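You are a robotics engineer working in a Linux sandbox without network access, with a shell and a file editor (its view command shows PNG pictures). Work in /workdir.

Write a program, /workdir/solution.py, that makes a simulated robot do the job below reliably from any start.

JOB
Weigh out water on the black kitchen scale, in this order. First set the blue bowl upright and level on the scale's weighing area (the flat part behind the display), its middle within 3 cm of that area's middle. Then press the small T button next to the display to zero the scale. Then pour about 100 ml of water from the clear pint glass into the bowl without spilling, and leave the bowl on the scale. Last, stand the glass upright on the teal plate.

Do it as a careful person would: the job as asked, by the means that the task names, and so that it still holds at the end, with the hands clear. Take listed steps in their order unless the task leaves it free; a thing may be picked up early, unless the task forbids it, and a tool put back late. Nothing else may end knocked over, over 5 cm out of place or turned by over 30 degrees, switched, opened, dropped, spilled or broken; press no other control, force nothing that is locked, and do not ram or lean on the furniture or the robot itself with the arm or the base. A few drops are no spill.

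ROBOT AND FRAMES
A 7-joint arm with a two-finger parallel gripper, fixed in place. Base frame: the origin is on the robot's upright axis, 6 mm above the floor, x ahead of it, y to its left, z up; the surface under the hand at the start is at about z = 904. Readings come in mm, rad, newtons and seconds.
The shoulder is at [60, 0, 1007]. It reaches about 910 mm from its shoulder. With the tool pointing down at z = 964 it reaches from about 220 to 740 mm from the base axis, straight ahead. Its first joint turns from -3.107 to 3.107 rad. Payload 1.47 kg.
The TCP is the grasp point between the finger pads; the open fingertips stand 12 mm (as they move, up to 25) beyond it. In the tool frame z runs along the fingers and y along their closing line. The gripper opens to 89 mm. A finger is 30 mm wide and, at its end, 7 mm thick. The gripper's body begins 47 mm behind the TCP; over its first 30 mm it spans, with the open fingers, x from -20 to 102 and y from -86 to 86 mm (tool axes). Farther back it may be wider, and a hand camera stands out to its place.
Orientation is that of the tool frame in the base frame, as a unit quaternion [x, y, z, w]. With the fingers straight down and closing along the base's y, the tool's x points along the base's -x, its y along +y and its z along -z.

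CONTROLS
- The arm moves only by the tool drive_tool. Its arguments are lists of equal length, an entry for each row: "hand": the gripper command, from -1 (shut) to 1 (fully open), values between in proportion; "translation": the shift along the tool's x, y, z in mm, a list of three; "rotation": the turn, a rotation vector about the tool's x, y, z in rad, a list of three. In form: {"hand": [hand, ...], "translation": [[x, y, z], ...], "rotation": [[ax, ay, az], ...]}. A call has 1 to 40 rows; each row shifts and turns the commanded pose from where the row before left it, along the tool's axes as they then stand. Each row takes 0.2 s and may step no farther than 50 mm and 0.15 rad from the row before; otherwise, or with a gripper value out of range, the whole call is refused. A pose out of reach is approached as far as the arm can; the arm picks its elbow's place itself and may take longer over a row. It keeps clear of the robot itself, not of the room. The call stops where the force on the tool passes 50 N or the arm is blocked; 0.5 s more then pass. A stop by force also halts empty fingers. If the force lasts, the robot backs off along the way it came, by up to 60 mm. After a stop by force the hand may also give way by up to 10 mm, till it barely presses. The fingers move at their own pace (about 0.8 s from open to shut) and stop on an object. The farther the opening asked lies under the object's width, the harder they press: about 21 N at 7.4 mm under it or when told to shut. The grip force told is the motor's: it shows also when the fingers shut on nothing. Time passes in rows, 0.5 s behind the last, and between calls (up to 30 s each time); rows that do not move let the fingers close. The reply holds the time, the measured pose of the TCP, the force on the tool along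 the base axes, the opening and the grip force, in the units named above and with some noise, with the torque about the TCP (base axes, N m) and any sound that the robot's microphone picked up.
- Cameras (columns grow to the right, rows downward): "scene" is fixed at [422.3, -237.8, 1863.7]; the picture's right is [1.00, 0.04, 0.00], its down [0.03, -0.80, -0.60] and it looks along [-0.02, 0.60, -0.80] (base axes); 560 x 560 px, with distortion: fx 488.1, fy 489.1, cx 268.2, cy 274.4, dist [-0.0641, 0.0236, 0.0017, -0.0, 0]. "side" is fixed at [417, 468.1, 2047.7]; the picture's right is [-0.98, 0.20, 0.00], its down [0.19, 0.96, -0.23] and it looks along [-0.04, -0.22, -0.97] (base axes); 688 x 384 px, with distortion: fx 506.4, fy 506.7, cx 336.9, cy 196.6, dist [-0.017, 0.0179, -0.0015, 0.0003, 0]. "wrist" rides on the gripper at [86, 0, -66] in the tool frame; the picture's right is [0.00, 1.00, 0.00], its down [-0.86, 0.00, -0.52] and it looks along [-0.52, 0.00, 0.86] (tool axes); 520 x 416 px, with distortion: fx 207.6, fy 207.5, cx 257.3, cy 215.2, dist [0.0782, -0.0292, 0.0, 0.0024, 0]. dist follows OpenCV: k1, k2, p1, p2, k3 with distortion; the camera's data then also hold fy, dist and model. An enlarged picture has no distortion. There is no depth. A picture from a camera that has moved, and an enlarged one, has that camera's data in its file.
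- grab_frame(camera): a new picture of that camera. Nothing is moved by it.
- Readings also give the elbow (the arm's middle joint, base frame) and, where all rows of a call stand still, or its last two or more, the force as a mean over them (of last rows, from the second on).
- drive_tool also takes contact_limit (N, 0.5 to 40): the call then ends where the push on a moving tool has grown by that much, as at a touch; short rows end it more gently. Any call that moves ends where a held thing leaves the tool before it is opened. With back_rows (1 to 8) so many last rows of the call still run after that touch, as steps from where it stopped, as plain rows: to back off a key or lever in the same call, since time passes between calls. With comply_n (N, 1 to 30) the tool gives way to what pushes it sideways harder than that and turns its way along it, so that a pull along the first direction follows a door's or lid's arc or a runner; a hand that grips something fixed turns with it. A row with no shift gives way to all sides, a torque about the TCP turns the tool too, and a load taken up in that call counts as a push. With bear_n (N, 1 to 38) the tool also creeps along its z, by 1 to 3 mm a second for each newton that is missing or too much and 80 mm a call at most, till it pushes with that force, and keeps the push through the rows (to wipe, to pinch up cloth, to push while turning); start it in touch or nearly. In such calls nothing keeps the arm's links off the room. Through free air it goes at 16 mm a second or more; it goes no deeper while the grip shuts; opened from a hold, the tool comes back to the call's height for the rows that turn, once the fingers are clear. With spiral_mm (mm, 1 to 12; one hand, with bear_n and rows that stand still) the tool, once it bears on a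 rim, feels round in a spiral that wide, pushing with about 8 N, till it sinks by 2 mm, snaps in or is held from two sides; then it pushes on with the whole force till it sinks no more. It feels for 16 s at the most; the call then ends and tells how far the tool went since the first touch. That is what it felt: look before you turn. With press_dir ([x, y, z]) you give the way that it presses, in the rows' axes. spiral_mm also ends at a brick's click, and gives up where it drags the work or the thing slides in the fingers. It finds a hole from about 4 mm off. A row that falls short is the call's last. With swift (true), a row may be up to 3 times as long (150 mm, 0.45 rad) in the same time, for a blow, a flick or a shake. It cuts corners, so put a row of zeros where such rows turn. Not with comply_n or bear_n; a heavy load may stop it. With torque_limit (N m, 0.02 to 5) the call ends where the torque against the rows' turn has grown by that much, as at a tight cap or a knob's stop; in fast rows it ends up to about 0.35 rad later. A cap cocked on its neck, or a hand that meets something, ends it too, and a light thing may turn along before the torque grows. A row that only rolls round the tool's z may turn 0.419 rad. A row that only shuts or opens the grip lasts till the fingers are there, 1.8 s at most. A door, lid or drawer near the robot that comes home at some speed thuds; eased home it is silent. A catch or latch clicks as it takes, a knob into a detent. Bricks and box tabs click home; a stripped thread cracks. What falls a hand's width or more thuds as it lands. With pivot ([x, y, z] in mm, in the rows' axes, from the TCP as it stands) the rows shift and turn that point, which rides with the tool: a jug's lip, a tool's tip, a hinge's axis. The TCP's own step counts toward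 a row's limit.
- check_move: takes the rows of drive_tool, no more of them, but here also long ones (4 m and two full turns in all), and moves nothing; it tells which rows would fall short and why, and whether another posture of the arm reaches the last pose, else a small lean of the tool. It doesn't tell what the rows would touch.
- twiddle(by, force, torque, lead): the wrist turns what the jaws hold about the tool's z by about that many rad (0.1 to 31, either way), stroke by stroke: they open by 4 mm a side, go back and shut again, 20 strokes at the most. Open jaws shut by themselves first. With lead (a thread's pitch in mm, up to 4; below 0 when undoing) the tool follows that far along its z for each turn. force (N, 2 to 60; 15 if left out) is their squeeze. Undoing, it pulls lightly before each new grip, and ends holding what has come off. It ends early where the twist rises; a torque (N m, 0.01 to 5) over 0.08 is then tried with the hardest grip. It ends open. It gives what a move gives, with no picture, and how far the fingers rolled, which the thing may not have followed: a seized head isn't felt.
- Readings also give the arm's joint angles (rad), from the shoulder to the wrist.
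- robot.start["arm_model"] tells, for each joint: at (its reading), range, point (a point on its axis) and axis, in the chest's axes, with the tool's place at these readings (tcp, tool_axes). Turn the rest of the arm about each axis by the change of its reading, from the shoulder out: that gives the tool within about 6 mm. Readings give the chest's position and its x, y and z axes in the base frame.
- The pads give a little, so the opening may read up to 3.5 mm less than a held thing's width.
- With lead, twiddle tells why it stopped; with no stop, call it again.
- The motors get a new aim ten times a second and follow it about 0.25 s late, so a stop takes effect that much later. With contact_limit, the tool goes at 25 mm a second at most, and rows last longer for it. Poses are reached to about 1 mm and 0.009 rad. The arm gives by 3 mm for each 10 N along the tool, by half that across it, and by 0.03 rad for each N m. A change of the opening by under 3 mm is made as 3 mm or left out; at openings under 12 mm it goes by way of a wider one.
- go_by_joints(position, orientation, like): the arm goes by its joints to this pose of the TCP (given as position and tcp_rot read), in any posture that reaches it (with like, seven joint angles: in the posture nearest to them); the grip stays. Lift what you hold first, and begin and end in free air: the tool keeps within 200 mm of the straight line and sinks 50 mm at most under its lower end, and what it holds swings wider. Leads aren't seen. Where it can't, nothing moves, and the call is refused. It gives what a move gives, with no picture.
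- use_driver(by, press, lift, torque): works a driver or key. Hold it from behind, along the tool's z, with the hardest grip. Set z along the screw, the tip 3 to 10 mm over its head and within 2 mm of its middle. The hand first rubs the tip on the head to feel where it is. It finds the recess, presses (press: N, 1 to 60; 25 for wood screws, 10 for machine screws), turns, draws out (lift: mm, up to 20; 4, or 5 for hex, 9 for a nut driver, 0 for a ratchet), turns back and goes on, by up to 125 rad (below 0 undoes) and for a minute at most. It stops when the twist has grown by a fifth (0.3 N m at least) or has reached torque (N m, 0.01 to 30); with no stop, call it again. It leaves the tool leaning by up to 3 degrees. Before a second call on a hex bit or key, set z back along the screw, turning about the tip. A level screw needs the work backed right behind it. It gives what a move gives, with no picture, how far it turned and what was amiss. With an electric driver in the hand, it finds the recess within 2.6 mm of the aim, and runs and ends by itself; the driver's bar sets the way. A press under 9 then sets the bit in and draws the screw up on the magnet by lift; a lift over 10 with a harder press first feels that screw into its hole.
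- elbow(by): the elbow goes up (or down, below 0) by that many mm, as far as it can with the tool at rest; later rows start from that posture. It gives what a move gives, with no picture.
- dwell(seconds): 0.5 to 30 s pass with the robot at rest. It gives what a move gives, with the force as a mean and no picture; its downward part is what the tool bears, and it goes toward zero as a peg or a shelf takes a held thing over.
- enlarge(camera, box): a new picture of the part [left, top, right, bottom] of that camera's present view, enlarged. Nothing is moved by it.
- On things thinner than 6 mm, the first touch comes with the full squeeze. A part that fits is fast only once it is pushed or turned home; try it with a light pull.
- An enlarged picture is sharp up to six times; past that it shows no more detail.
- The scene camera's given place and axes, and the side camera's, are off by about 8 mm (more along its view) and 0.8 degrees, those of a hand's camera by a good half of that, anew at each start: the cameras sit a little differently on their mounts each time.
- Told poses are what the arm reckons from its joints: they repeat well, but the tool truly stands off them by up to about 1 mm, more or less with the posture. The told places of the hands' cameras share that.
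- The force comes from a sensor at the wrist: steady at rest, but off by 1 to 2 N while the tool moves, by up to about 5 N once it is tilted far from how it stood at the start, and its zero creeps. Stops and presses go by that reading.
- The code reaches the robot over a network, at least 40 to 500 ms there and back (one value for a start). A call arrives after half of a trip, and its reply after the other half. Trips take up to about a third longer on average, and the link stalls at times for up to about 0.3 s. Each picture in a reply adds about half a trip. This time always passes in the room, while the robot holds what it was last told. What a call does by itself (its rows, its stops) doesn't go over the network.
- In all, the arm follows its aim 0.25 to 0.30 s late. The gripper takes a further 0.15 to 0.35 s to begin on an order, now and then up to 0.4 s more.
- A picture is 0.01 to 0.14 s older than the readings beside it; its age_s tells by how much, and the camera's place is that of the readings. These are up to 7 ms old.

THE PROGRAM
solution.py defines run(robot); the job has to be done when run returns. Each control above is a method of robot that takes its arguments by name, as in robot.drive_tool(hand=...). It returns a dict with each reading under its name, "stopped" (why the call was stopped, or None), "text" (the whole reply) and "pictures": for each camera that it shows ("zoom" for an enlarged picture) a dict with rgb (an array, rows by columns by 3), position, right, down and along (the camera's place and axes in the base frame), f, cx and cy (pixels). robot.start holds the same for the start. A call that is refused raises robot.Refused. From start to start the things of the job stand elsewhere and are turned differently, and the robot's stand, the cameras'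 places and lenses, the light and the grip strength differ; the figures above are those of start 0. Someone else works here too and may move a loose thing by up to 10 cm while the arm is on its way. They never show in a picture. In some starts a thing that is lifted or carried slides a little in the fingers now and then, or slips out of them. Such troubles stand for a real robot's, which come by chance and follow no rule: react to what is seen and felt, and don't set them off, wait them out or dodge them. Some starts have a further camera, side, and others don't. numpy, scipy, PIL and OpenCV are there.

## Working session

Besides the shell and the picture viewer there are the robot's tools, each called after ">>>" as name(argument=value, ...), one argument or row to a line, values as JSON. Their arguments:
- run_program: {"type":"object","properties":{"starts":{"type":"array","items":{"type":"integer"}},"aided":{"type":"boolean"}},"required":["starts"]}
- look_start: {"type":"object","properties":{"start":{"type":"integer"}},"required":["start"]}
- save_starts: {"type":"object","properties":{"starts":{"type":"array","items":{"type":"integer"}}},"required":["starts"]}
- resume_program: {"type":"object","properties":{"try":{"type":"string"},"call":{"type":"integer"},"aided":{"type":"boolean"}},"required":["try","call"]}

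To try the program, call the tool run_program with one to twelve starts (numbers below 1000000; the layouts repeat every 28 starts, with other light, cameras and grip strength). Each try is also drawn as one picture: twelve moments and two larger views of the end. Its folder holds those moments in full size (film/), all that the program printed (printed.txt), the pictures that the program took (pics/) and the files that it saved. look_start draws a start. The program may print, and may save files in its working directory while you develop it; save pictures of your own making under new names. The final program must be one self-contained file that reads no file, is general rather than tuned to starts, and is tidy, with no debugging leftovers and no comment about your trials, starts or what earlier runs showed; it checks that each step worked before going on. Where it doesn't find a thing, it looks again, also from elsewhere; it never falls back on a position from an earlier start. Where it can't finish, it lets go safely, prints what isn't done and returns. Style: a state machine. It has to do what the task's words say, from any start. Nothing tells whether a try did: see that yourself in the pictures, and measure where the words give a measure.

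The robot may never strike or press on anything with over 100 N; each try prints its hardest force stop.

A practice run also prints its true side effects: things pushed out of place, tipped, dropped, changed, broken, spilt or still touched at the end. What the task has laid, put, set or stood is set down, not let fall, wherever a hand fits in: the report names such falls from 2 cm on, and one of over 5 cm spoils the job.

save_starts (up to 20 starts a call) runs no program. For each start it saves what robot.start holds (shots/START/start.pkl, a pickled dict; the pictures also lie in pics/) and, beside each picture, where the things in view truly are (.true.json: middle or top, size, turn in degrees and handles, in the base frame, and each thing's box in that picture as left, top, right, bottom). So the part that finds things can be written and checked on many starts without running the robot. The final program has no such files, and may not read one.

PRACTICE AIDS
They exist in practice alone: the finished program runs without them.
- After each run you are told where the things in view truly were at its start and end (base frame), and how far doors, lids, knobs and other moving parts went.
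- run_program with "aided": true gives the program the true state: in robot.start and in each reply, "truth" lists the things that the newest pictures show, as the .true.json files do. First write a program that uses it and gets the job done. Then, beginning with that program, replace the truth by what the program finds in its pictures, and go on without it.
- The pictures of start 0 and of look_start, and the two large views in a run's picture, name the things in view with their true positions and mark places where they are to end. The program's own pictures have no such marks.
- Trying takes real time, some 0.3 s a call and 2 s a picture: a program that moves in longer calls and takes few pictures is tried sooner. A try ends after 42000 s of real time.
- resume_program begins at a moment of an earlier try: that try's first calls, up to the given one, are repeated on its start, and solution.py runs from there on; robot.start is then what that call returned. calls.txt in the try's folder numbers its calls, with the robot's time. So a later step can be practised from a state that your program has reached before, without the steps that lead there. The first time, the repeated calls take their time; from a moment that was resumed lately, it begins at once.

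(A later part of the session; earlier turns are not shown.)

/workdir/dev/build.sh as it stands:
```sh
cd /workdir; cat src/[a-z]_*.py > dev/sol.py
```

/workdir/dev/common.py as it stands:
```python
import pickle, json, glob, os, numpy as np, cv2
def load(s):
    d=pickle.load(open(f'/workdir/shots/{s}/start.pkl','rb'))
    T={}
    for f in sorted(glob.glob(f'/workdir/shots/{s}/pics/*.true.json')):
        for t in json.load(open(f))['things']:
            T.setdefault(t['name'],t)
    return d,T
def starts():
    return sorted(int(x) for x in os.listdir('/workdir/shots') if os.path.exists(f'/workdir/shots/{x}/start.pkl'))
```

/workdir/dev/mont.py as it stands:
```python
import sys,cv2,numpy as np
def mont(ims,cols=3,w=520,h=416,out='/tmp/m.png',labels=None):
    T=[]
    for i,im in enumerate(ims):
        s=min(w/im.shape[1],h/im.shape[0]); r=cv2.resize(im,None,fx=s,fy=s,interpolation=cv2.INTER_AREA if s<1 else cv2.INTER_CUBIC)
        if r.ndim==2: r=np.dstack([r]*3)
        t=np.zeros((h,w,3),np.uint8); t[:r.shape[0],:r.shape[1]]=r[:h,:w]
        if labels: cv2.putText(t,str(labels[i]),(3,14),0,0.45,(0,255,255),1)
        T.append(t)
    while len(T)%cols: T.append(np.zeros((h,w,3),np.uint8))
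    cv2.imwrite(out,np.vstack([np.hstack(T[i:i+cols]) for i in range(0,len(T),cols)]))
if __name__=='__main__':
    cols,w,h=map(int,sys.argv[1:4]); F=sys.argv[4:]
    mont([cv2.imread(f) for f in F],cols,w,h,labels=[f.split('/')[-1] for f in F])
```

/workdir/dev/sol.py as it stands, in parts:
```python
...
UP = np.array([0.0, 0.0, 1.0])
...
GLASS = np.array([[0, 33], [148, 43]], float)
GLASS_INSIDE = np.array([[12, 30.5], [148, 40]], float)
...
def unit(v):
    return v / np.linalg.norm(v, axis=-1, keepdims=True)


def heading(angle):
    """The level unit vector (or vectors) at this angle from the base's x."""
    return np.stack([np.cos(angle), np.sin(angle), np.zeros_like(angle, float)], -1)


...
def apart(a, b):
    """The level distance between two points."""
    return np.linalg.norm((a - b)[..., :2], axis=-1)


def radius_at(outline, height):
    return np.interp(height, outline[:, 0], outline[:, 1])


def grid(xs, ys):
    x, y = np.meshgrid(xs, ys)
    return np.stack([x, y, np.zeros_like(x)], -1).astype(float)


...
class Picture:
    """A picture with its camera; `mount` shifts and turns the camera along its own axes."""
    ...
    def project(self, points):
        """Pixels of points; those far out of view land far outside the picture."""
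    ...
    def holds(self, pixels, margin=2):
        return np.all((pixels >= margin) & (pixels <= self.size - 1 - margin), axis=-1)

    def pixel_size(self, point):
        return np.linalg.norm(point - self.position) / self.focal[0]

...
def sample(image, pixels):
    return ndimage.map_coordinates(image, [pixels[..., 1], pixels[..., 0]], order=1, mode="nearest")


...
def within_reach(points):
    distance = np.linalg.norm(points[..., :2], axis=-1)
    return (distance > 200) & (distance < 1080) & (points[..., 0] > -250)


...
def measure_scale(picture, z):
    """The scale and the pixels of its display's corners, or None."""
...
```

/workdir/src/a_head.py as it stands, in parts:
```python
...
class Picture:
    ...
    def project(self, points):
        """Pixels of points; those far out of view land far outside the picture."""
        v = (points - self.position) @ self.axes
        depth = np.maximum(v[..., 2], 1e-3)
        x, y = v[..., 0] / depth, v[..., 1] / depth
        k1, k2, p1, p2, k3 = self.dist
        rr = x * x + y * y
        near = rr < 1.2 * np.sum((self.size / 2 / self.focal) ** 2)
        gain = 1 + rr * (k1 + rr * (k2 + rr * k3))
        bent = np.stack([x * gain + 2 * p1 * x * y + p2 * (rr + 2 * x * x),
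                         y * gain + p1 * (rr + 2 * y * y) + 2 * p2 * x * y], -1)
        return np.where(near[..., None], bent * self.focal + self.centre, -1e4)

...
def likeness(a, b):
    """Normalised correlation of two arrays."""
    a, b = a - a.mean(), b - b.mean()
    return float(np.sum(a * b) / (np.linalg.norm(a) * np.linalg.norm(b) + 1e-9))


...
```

```bash
cd /workdir/src; cat > d_glass.py <<'E'
# ---------------------------------------------------------------- seeing the glass

class Edges:
    """The brightness slopes of a picture at one blur, to be read along drawn curves."""

    def __init__(self, picture, blur):
        self.picture = picture
        light = np.log(picture.grey + 20)
        self.slopes = [ndimage.gaussian_filter(light, blur, order=o) * blur for o in ((0, 1), (1, 0))]

    def along(self, curve, signed=False):
        """How well edges follow a curve (..., n, 3), from about 0 to 1.

        With `signed`, only edges count that are brighter on the curve's left.
        """
        pixels = self.picture.project(curve)
        way = unit(np.gradient(pixels, axis=-2) + 1e-9)
        gx, gy = (sample(s, pixels) for s in self.slopes)
        across, lengthwise = gx * way[..., 1] - gy * way[..., 0], gx * way[..., 0] + gy * way[..., 1]
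        fit = ((across if signed else np.abs(across)) - np.abs(lengthwise)) / (np.hypot(gx, gy) + 0.03)
        return np.mean(np.maximum(fit, -0.2) * self.picture.holds(pixels), axis=-1)


def on_glass(feet, angles, heights, outline=GLASS):
    """Points on the wall of glasses that stand at `feet`."""
    heights = np.asarray(heights, float)
    ring = heading(angles) * radius_at(outline, heights)[..., None]
    return feet[..., None, :] + ring + heights[..., None] * UP


def glass_flanks(feet, eye):
    """The angle of the wall's side that faces the eye, and from there to its two flanks."""
    to_eye = eye - feet
    widening = (GLASS[1, 1] - GLASS[0, 1]) / GLASS[1, 0]
    cosine = (GLASS[0, 1] + widening * to_eye[..., 2]) / (apart(eye, feet) + 1e-6)
    return np.arctan2(to_eye[..., 1], to_eye[..., 0])[..., None], np.arccos(np.clip(cosine, 0, 1))[..., None]


def glass_score(edges, feet):
    """How well flanks, rim and the foot of the water fit a glass standing at each of `feet`."""
    front, flank = glass_flanks(feet, edges.picture.position)
    top, heights = GLASS[-1, 0], np.linspace(20, 142, 14)
    half = np.linspace(-1.35, 1.35, 12)
    parts = [edges.along(on_glass(feet, front + side * flank, heights)) for side in (-1, 1)]
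    parts += [edges.along(on_glass(feet, front + half + far, [top])) for far in (0, np.pi)]
    parts += [edges.along(on_glass(feet, front + half, GLASS_INSIDE[:1, 0], GLASS_INSIDE), signed=True)]
    parts = np.sort(parts, axis=0)
    return np.tensordot([0.25, 0.25, 0.2, 0.15, 0.15], parts, 1)


def find_glass(picture, z, near=None, span=130):
    """(foot, score) of the glass standing on the level z, anywhere or about `near`."""
    step = 6
    if near is None:
        feet = grid(np.arange(-250, 1050, step), np.arange(-1050, 1050, step))
    else:
        feet = grid(*[np.arange(-span, span + 1, step)] * 2) + near * [1, 1, 0]
    feet = feet.reshape(-1, 3) + UP * z
    feet = feet[within_reach(feet) & picture.holds(picture.project(feet + UP * 70))]
    if not len(feet):
        return None, 0.0
    size = picture.pixel_size(np.median(feet, axis=0))
    coarse, fine = (Edges(picture, max(0.8, blur / size)) for blur in (2.2, 0.9))
    scores = glass_score(coarse, feet)
    best = (None, 0.0)
    for _ in range(8):
        foot = feet[np.argmax(scores)]
        scores[apart(feet, foot) < 15] = -1
        for edges, steps in ((coarse, np.arange(-6, 7, 1.5)), (fine, np.arange(-3, 3.1, 0.5))):
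            about = foot + grid(steps, steps).reshape(-1, 3)
            local = glass_score(edges, about)
            foot = about[np.argmax(local)]
        if local.max() > best[1]:
            best = (foot, float(local.max()))
    return best


E
sh ../dev/build.sh; cd ../dev; cat > t_glass.py <<'E'
from common import *
from sol import *
import time,sys
for s in starts():
    d,T=load(s); out='%3d'%s
    g=np.array(T['pint glass']['centre'])
    for cam in ('scene','side','wrist'):
        if cam not in d['pictures']: continue
        P=Picture(d['pictures'][cam]); t=time.time()
        p,sc=find_glass(P,908.)
        dt=time.time()-t
        D=dict(d['pictures'][cam]); m=np.zeros(P.grey.shape,np.uint8)
        pts=P.project(on_glass(g-UP*74,np.arange(20.),np.tile([0,148],10)))
        if P.holds(pts,-100).all():
            cv2.fillConvexPoly(m,cv2.convexHull(pts.astype(np.int32)),255); m=cv2.dilate(m,np.ones((25,25)))
        D['rgb']=cv2.inpaint(P.rgb,m,3,cv2.INPAINT_TELEA)
        p2,s2=find_glass(Picture(D),908.)
        out+=' | %4.0f %.2f (%.2f)'%(apart(p,g),sc,s2)
    print(out,'%.2f'%dt)
E
python3 t_glass.py
```

```text
  0 |   10 0.43 (0.35) |   15 0.44 (0.29) |    9 0.46 (0.24) 0.48
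  1 |   14 0.39 (0.30) |    6 0.46 (0.39) |   10 0.45 (0.26) 0.37
  2 |   21 0.48 (0.26) |    7 0.51 (0.25) |   10 0.47 (0.23) 0.31
  3 |   25 0.49 (0.30) |  438 0.40 (0.40) |    2 0.42 (0.26) 0.43
  4 |   16 0.48 (0.32) |  515 0.45 (0.45) |   12 0.48 (0.24) 0.39
  5 |   31 0.46 (0.30) |   15 0.48 (0.39) |  573 0.26 (0.26) 0.41
  6 |   18 0.52 (0.18) |  585 0.53 (0.53) |    6 0.46 (0.28) 0.42
  7 |   15 0.47 (0.27) |    8 0.47 (0.37) |    4 0.56 (0.26) 0.47
  8 |   17 0.48 (0.30) |  569 0.39 (0.39) |    5 0.50 (0.21) 0.36
  9 |  829 0.44 (0.44) |   18 0.45 (0.42) |   22 0.29 (0.26) 0.43
 10 |   13 0.39 (0.37) |    4 0.39 (0.32) |   14 0.53 (0.26) 0.46
 11 |   11 0.48 (0.32) |    5 0.52 (0.33) |    5 0.53 (0.29) 0.48
 13 |   14 0.45 (0.38) |  611 0.46 (0.46) |  764 0.31 (0.31) 0.39
 14 |  939 0.35 (0.35) |  482 0.39 (0.39) |    3 0.37 (0.22) 0.30
 15 |   22 0.47 (0.34) |    8 0.45 (0.36) |    4 0.36 (0.27) 0.31
 16 |   26 0.40 (0.37) |  615 0.47 (0.47) |   14 0.37 (0.23) 0.28
 17 |   10 0.48 (0.43) |    5 0.40 (0.27) |    6 0.55 (0.25) 0.35
 18 |   13 0.51 (0.33) |    3 0.42 (0.33) |   11 0.51 (0.25) 0.45
 19 |   36 0.50 (0.28) |  673 0.44 (0.44) |    4 0.39 (0.25) 0.29
 20 |   18 0.40 (0.32) |    4 0.36 (0.35) |   11 0.55 (0.24) 0.36
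 21 |   13 0.53 (0.30) |    8 0.43 (0.40) |   11 0.34 (0.25) 0.41
 22 |   16 0.39 (0.38) |    8 0.45 (0.38) |    6 0.48 (0.26) 0.31
 23 |   15 0.58 (0.29) |    5 0.57 (0.35) |    4 0.48 (0.24) 0.35
 24 |   14 0.46 (0.34) |  781 0.48 (0.48) |    5 0.41 (0.25) 0.36
 25 |   21 0.55 (0.37) |  383 0.49 (0.49) |    5 0.44 (0.34) 0.31
 26 |   13 0.51 (0.37) |  641 0.59 (0.59) |  641 0.32 (0.32) 0.36
 27 |   16 0.46 (0.42) |  835 0.48 (0.48) |  401 0.40 (0.40) 0.41
 28 |   18 0.50 (0.20) |  597 0.34 (0.34) |    3 0.49 (0.22) 0.34
 29 |   29 0.37 (0.34) |    5 0.40 (0.37) |    3 0.53 (0.23) 0.36
 30 |   12 0.45 (0.23) |   11 0.44 (0.39) |  395 0.22 (0.22) 0.34
 31 |   16 0.50 (0.28) |  417 0.39 (0.39) |    7 0.43 (0.22) 0.37
 32 |    7 0.45 (0.30) |  718 0.53 (0.53) |  385 0.28 (0.28) 0.33
 33 |   10 0.47 (0.37) |  770 0.48 (0.48) | 1067 0.28 (0.28) 0.30
 34 |    4 0.51 (0.30) |  581 0.54 (0.54) |    6 0.58 (0.28) 0.35
 35 |   14 0.45 (0.29) |  417 0.51 (0.51) |    2 0.40 (0.28) 0.38
 36 |  716 0.42 (0.42) |  748 0.42 (0.42) |    8 0.54 (0.25) 0.36
 37 |   18 0.45 (0.38) |  833 0.34 (0.34) |    5 0.52 (0.36) 0.37
 38 |   10 0.43 (0.30) |    8 0.50 (0.27) |  469 0.26 (0.26) 0.37
 39 |   18 0.53 (0.39) |    8 0.42 (0.29) |    6 0.45 (0.26) 0.36
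```

```bash
cd /workdir/dev; cat > t_disp.py <<'E'
from common import *
from sol import *
from mont import mont
L=lambda r,n:Picture(list(pickle.load(open(f'/workdir/runs/{r}/x_{n}.pkl','rb'))['pictures'].values())[0])
def flat(P,px):
    H=cv2.getPerspectiveTransform(px.astype(np.float32),np.float32([[0,0],[240,0],[240,96],[0,96]])-0.5)
    return cv2.warpPerspective(P.grey,H,(240,96),flags=cv2.INTER_CUBIC)
sc,px=measure_scale(L('008_start19','d0scene'),930)
N=['d0scene','d1scene']+['p%03dscene'%(t*10) for t in np.arange(62,84,1.5)]
ims=[flat(L('008_start19',n),px) for n in N]
P=L('009_start19','d'); ims.append(flat(P,measure_scale(P,930)[1]))
if __name__=='__main__': mont([np.clip(i*1.3,0,255).astype(np.uint8) for i in ims],6,244,100)
E
python3 t_disp.py
```

```text
Traceback (most recent call last):
  File "/workdir/dev/t_disp.py", line 8, in <module>
    sc,px=measure_scale(L('008_start19','d0scene'),930)
    ^^^^^
TypeError: cannot unpack non-iterable NoneType object
```

View /tmp/m.png

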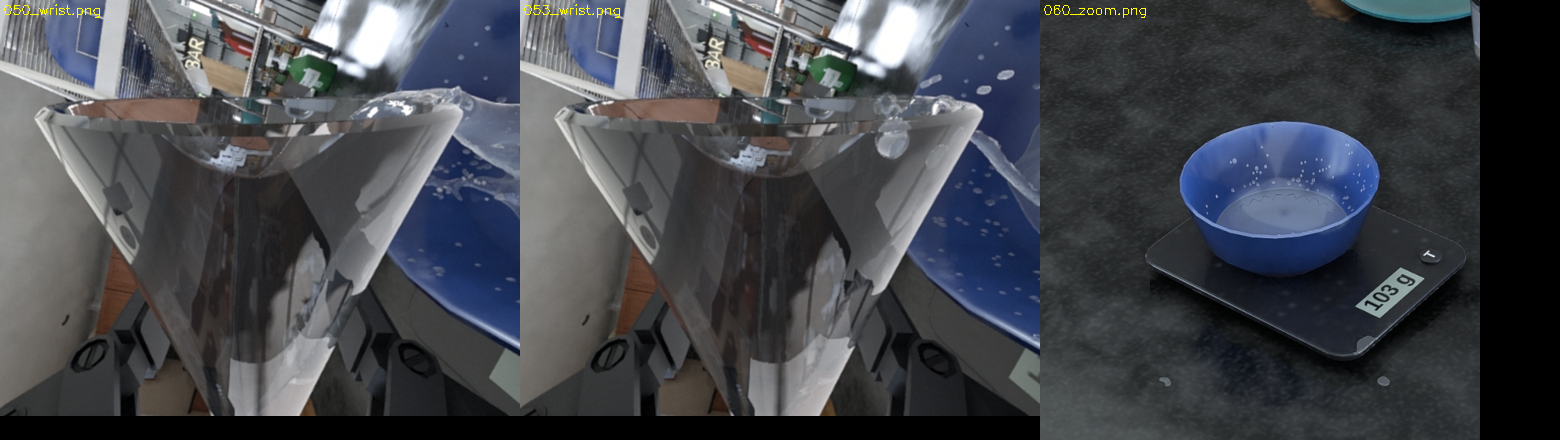

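```bash
cd /workdir/dev; sed -i "s/measure_scale(L('008_start19','d0scene'),930)/measure_scale(L('008_start19','d1scene'),930)/; s/^P=L('009/P=L('008_start19','d0scene');print(list(bright_oblongs(P,930)),find_scale(P,930))\n#/" t_disp.py; python3 t_disp.py | cut -c1-600
```

```text
Traceback (most recent call last):
  File "/workdir/dev/t_disp.py", line 8, in <module>
    sc,px=measure_scale(L('008_start19','d1scene'),930)
    ^^^^^
TypeError: cannot unpack non-iterable NoneType object
```

View /tmp/m.png

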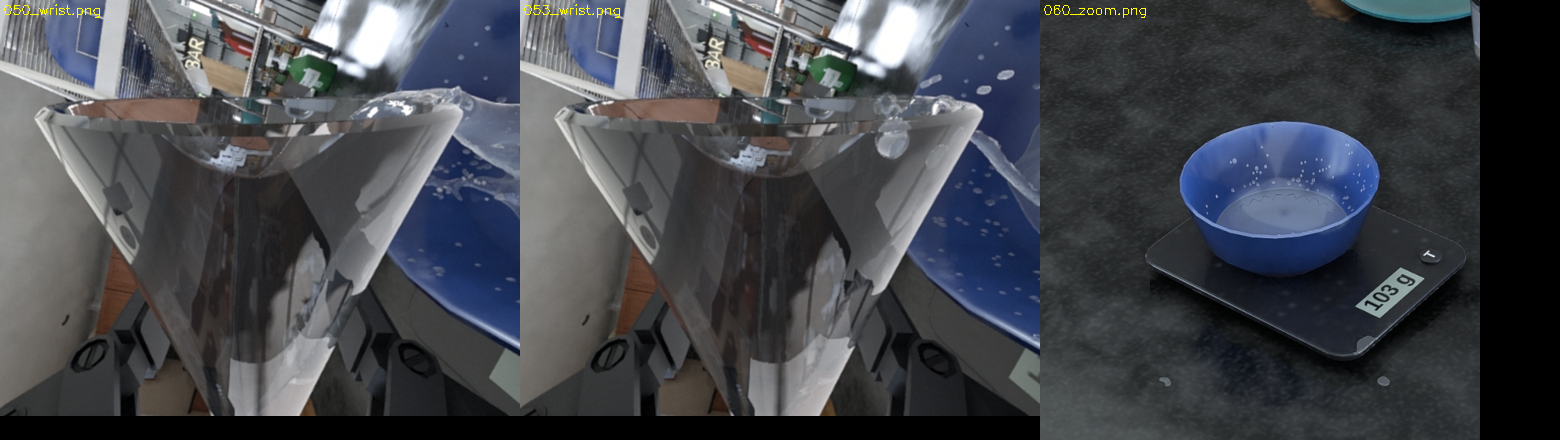

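```bash
cd /workdir; python3 - <<'E'
s=open('src/a_head.py').read()
s=s.replace("near = rr < 1.2 * np.sum((self.size / 2 / self.focal) ** 2)","near = rr < 1.2 * np.sum((np.maximum(self.centre, self.size - self.centre) / self.focal) ** 2)")
open('src/a_head.py','w').write(s)
E
sh dev/build.sh; cd dev; python3 t_disp.py | cut -c1-300
```

```text
[(array([234.18287659, 358.81347656, 930.        ]), 2.3879877067598745), (array([234.19317627, 358.81918335, 930.        ]), 2.388017401006029), (array([234.24485779, 358.78149414, 930.        ]), 2.3876951585141293), (array([234.19352722, 358.81332397, 930.        ]), 2.3876592058394133), (array([
```

View /tmp/m.png

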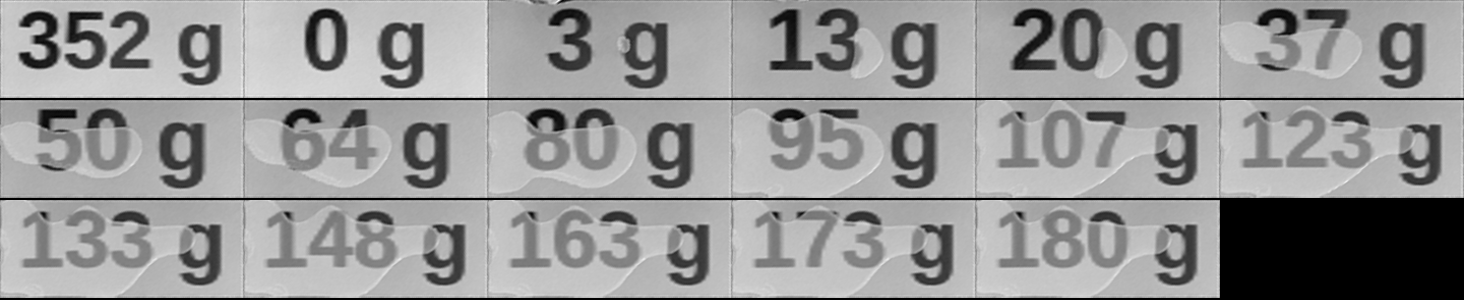

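```bash
cd /workdir/dev; cat > t_glyph.py <<'E'
from t_disp import *
V=[352,0,3,13,20,37,50,64,80,95,107,123,133,148,163,173,180]
G={d:[] for d in range(10)}
def cell(ink,n,i,dx=0,dy=0):
    em=85 if n<3 else 79.3
    x0=120-em*(0.556*n+0.889)/2+i*em*0.556+dx; y0=48-em*0.47+dy
    X,Y=np.meshgrid(x0+(np.arange(45)+.5)/45*em*.556-.5,y0+(np.arange(60)+.5)/60*em*.74-.5)
    return sample(ink,np.dstack([X,Y]))
for v,im in zip(V,ims):
    im=cv2.GaussianBlur(im,(0,0),1); bg=cv2.morphologyEx(im,cv2.MORPH_CLOSE,np.ones((21,21))); lo=cv2.erode(im,np.ones((7,7)))
    ink=((im<(bg+lo)/2)&(im<0.85*bg)).astype(np.float32)
    for i,c in enumerate(str(v)):
        g=cell(ink,len(str(v)),i); G[int(c)].append(g)
        if c in '03': print(v,i,c,np.round(ndimage.center_of_mass(g),1),end='; ')
print()
g=[cv2.resize(np.median(G[d],0),(9,12),interpolation=cv2.INTER_AREA) for d in range(10)]
rows=['    "'+''.join('.-+#'[int(round(x*3))] for d in range(10) for x in g[d][r])+'",' for r in range(12)]
print('\n'.join(rows))
open('/workdir/src/b_zread.py','w').write('''# ---------------------------------------------------------------- reading the display

DIGIT_ROWS = (
'''+'\n'.join(rows)+'''
)
DIGITS = np.hsplit(np.array([[".-+#".index(c) for c in row] for row in DIGIT_ROWS], np.float32), 10)
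TYPE_SIZES = {1: 85.0, 2: 85.0, 3: 79.3}    # by the count of digits, on a display 240 px wide


def read_digit(ink, left, top, width, height):
    """The digit in this cell of the display, or None if none fits clearly."""
    cell = grid((np.arange(9) + 0.5) * width / 9 + left, (np.arange(12) + 0.5) * height / 12 + top)[..., :2]
    looks = [sample(ink, cell - 0.5 + shift) for shift in itertools.product((-1.5, 0, 1.5), repeat=2)]
    fits = np.array([max(likeness(look, digit) for look in looks) for digit in DIGITS])
    second, first = np.sort(fits)[-2:]
    return int(np.argmax(fits)) if first > 0.82 and first > second + 0.03 else None


def read_display(picture, corners):
    """The grams that the display shows, or None."""
    frame = np.float32([[0, 0], [240, 0], [240, 96], [0, 96]]) - 0.5
    flat = cv2.warpPerspective(picture.grey, cv2.getPerspectiveTransform(np.float32(corners), frame), (240, 96))
    flat = cv2.GaussianBlur(flat, (0, 0), 1)
    ink = 1 - flat / (cv2.morphologyEx(flat, cv2.MORPH_CLOSE, np.ones((25, 25))) + 1e-3)
    ink = cv2.GaussianBlur(ink / np.maximum(cv2.dilate(ink, np.ones((11, 11))), 0.25), (0, 0), 1.5)
    for count, size in TYPE_SIZES.items():
        pitch, space = 0.556 * size, 0.278 * size
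        left = 120 - (count * pitch + space + 0.611 * size) / 2
        right = left + count * pitch
        blanks = ink[20:70, int(left) - 14:int(left)], ink[20:70, int(right) + 2:int(right + space) - 2]
        digits = [read_digit(ink, left + i * pitch, 48 - 0.47 * size, pitch, 0.74 * size) for i in range(count)]
        if None not in digits and max(blank.mean() for blank in blanks) < 0.3:
            return int("".join(map(str, digits)))
    return None


''')
E
python3 t_glyph.py | tail -13; sh build.sh; python3 -c "
from t_disp import *
for n in N:
    P=L('008_start19',n); m=measure_scale(P,930); print(read_display(P,px),m and read_display(P,m[1]),end=' | ')
for r,n in (('009_start19','d'),('009_start19','e'),('009_start19','b73'),('008_start19','t2'),('003_start0','scale2z'),('003_start0','scale2')):
    P=L(r,n); m=measure_scale(P,930); print(n,m and read_display(P,m[1]),m is None)
" | tail -6
```

```text
352 0 3 [29.5 22.6]; 0 0 0 [29.1 20.7]; 3 0 3 [29.7 23.3]; 13 1 3 [29.1 22.7]; 20 1 0 [28.6 19.5]; 37 0 3 [28.9 23.6]; 50 1 0 [29.5 21.7]; 80 1 0 [29.4 22.2]; 107 1 0 [28.  22.3]; 123 2 3 [30.2 24.9]; 133 1 3 [29.  24.8]; 133 2 3 [30.2 25. ]; 163 2 3 [30.3 25. ]; 173 2 3 [30.3 25. ]; 180 2 0 [29.6 22.4]; 
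    "..++++-....-+++.....+##+-....+##+-......-#+...+++++++...-###+..-++###++..-+##++....++++-..",
    ".+#####-..+##-+....######+..######+.....###-..######+..+#####+.-#######-.###+##+..######..",
    "-##-.+##..#++#+...-##-.-##.-#+..-##....+###+..##.......##-.-++......-##.-##..-##.--+..--+.",
    "-##...##..-.+##-...--..-##......-##...-#+++-..##......-++...........##-.-##-.-##-+#+..-##+",
    "+##...##+...+##-.......+##....--##+...++.+#+.-#####+..-#+-#++-.....+##...+##++#+.+##..-##+",
    "+##...##+...-##-......+##-....####...+#-.+#+.-###+###.+#######....-##-....#####-.-##+-+##+",
    "+##...##+...-##-.....+##-.....-+###--#+..+#+..--..-##++##-.-##+...+##....##+--##-.+######+",
    "-##...##-...+##-....###-.........##++##++###+......##+-##...##+...##+...+##...###..----##+",
    ".##-.-##-...-##-...+##.....-##...##++########-+-...##+-##-..##+..-##-...+##...###.--..-##-",
    ".+#+-+##..--+##+---##+----.-##+++##-.....+#+.+##--+##-.###-+##-..+##....-##+.-##--##+-##+.",
    ".-#####-.-########+#######-.-#####+......+#+..+#####+..-#####+...+##.....-#####+..+#####-.",
    "...+++....---------+++++++....-+--.......---...-+++.....--+--....---.......-+--....-++-...",
352 352 | 0 0 | 3 None | 13 13 | 20 20 | 37 37 | 50 50 | 64 64 | 80 80 | 95 95 | 107 107 | 123 123 | 133 133 | 148 148 | 163 163 | 173 173 | 180 180 | d 103 False
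e 103 False
b73 None True
t2 352 False
scale2z 0 False
scale2 0 False
```

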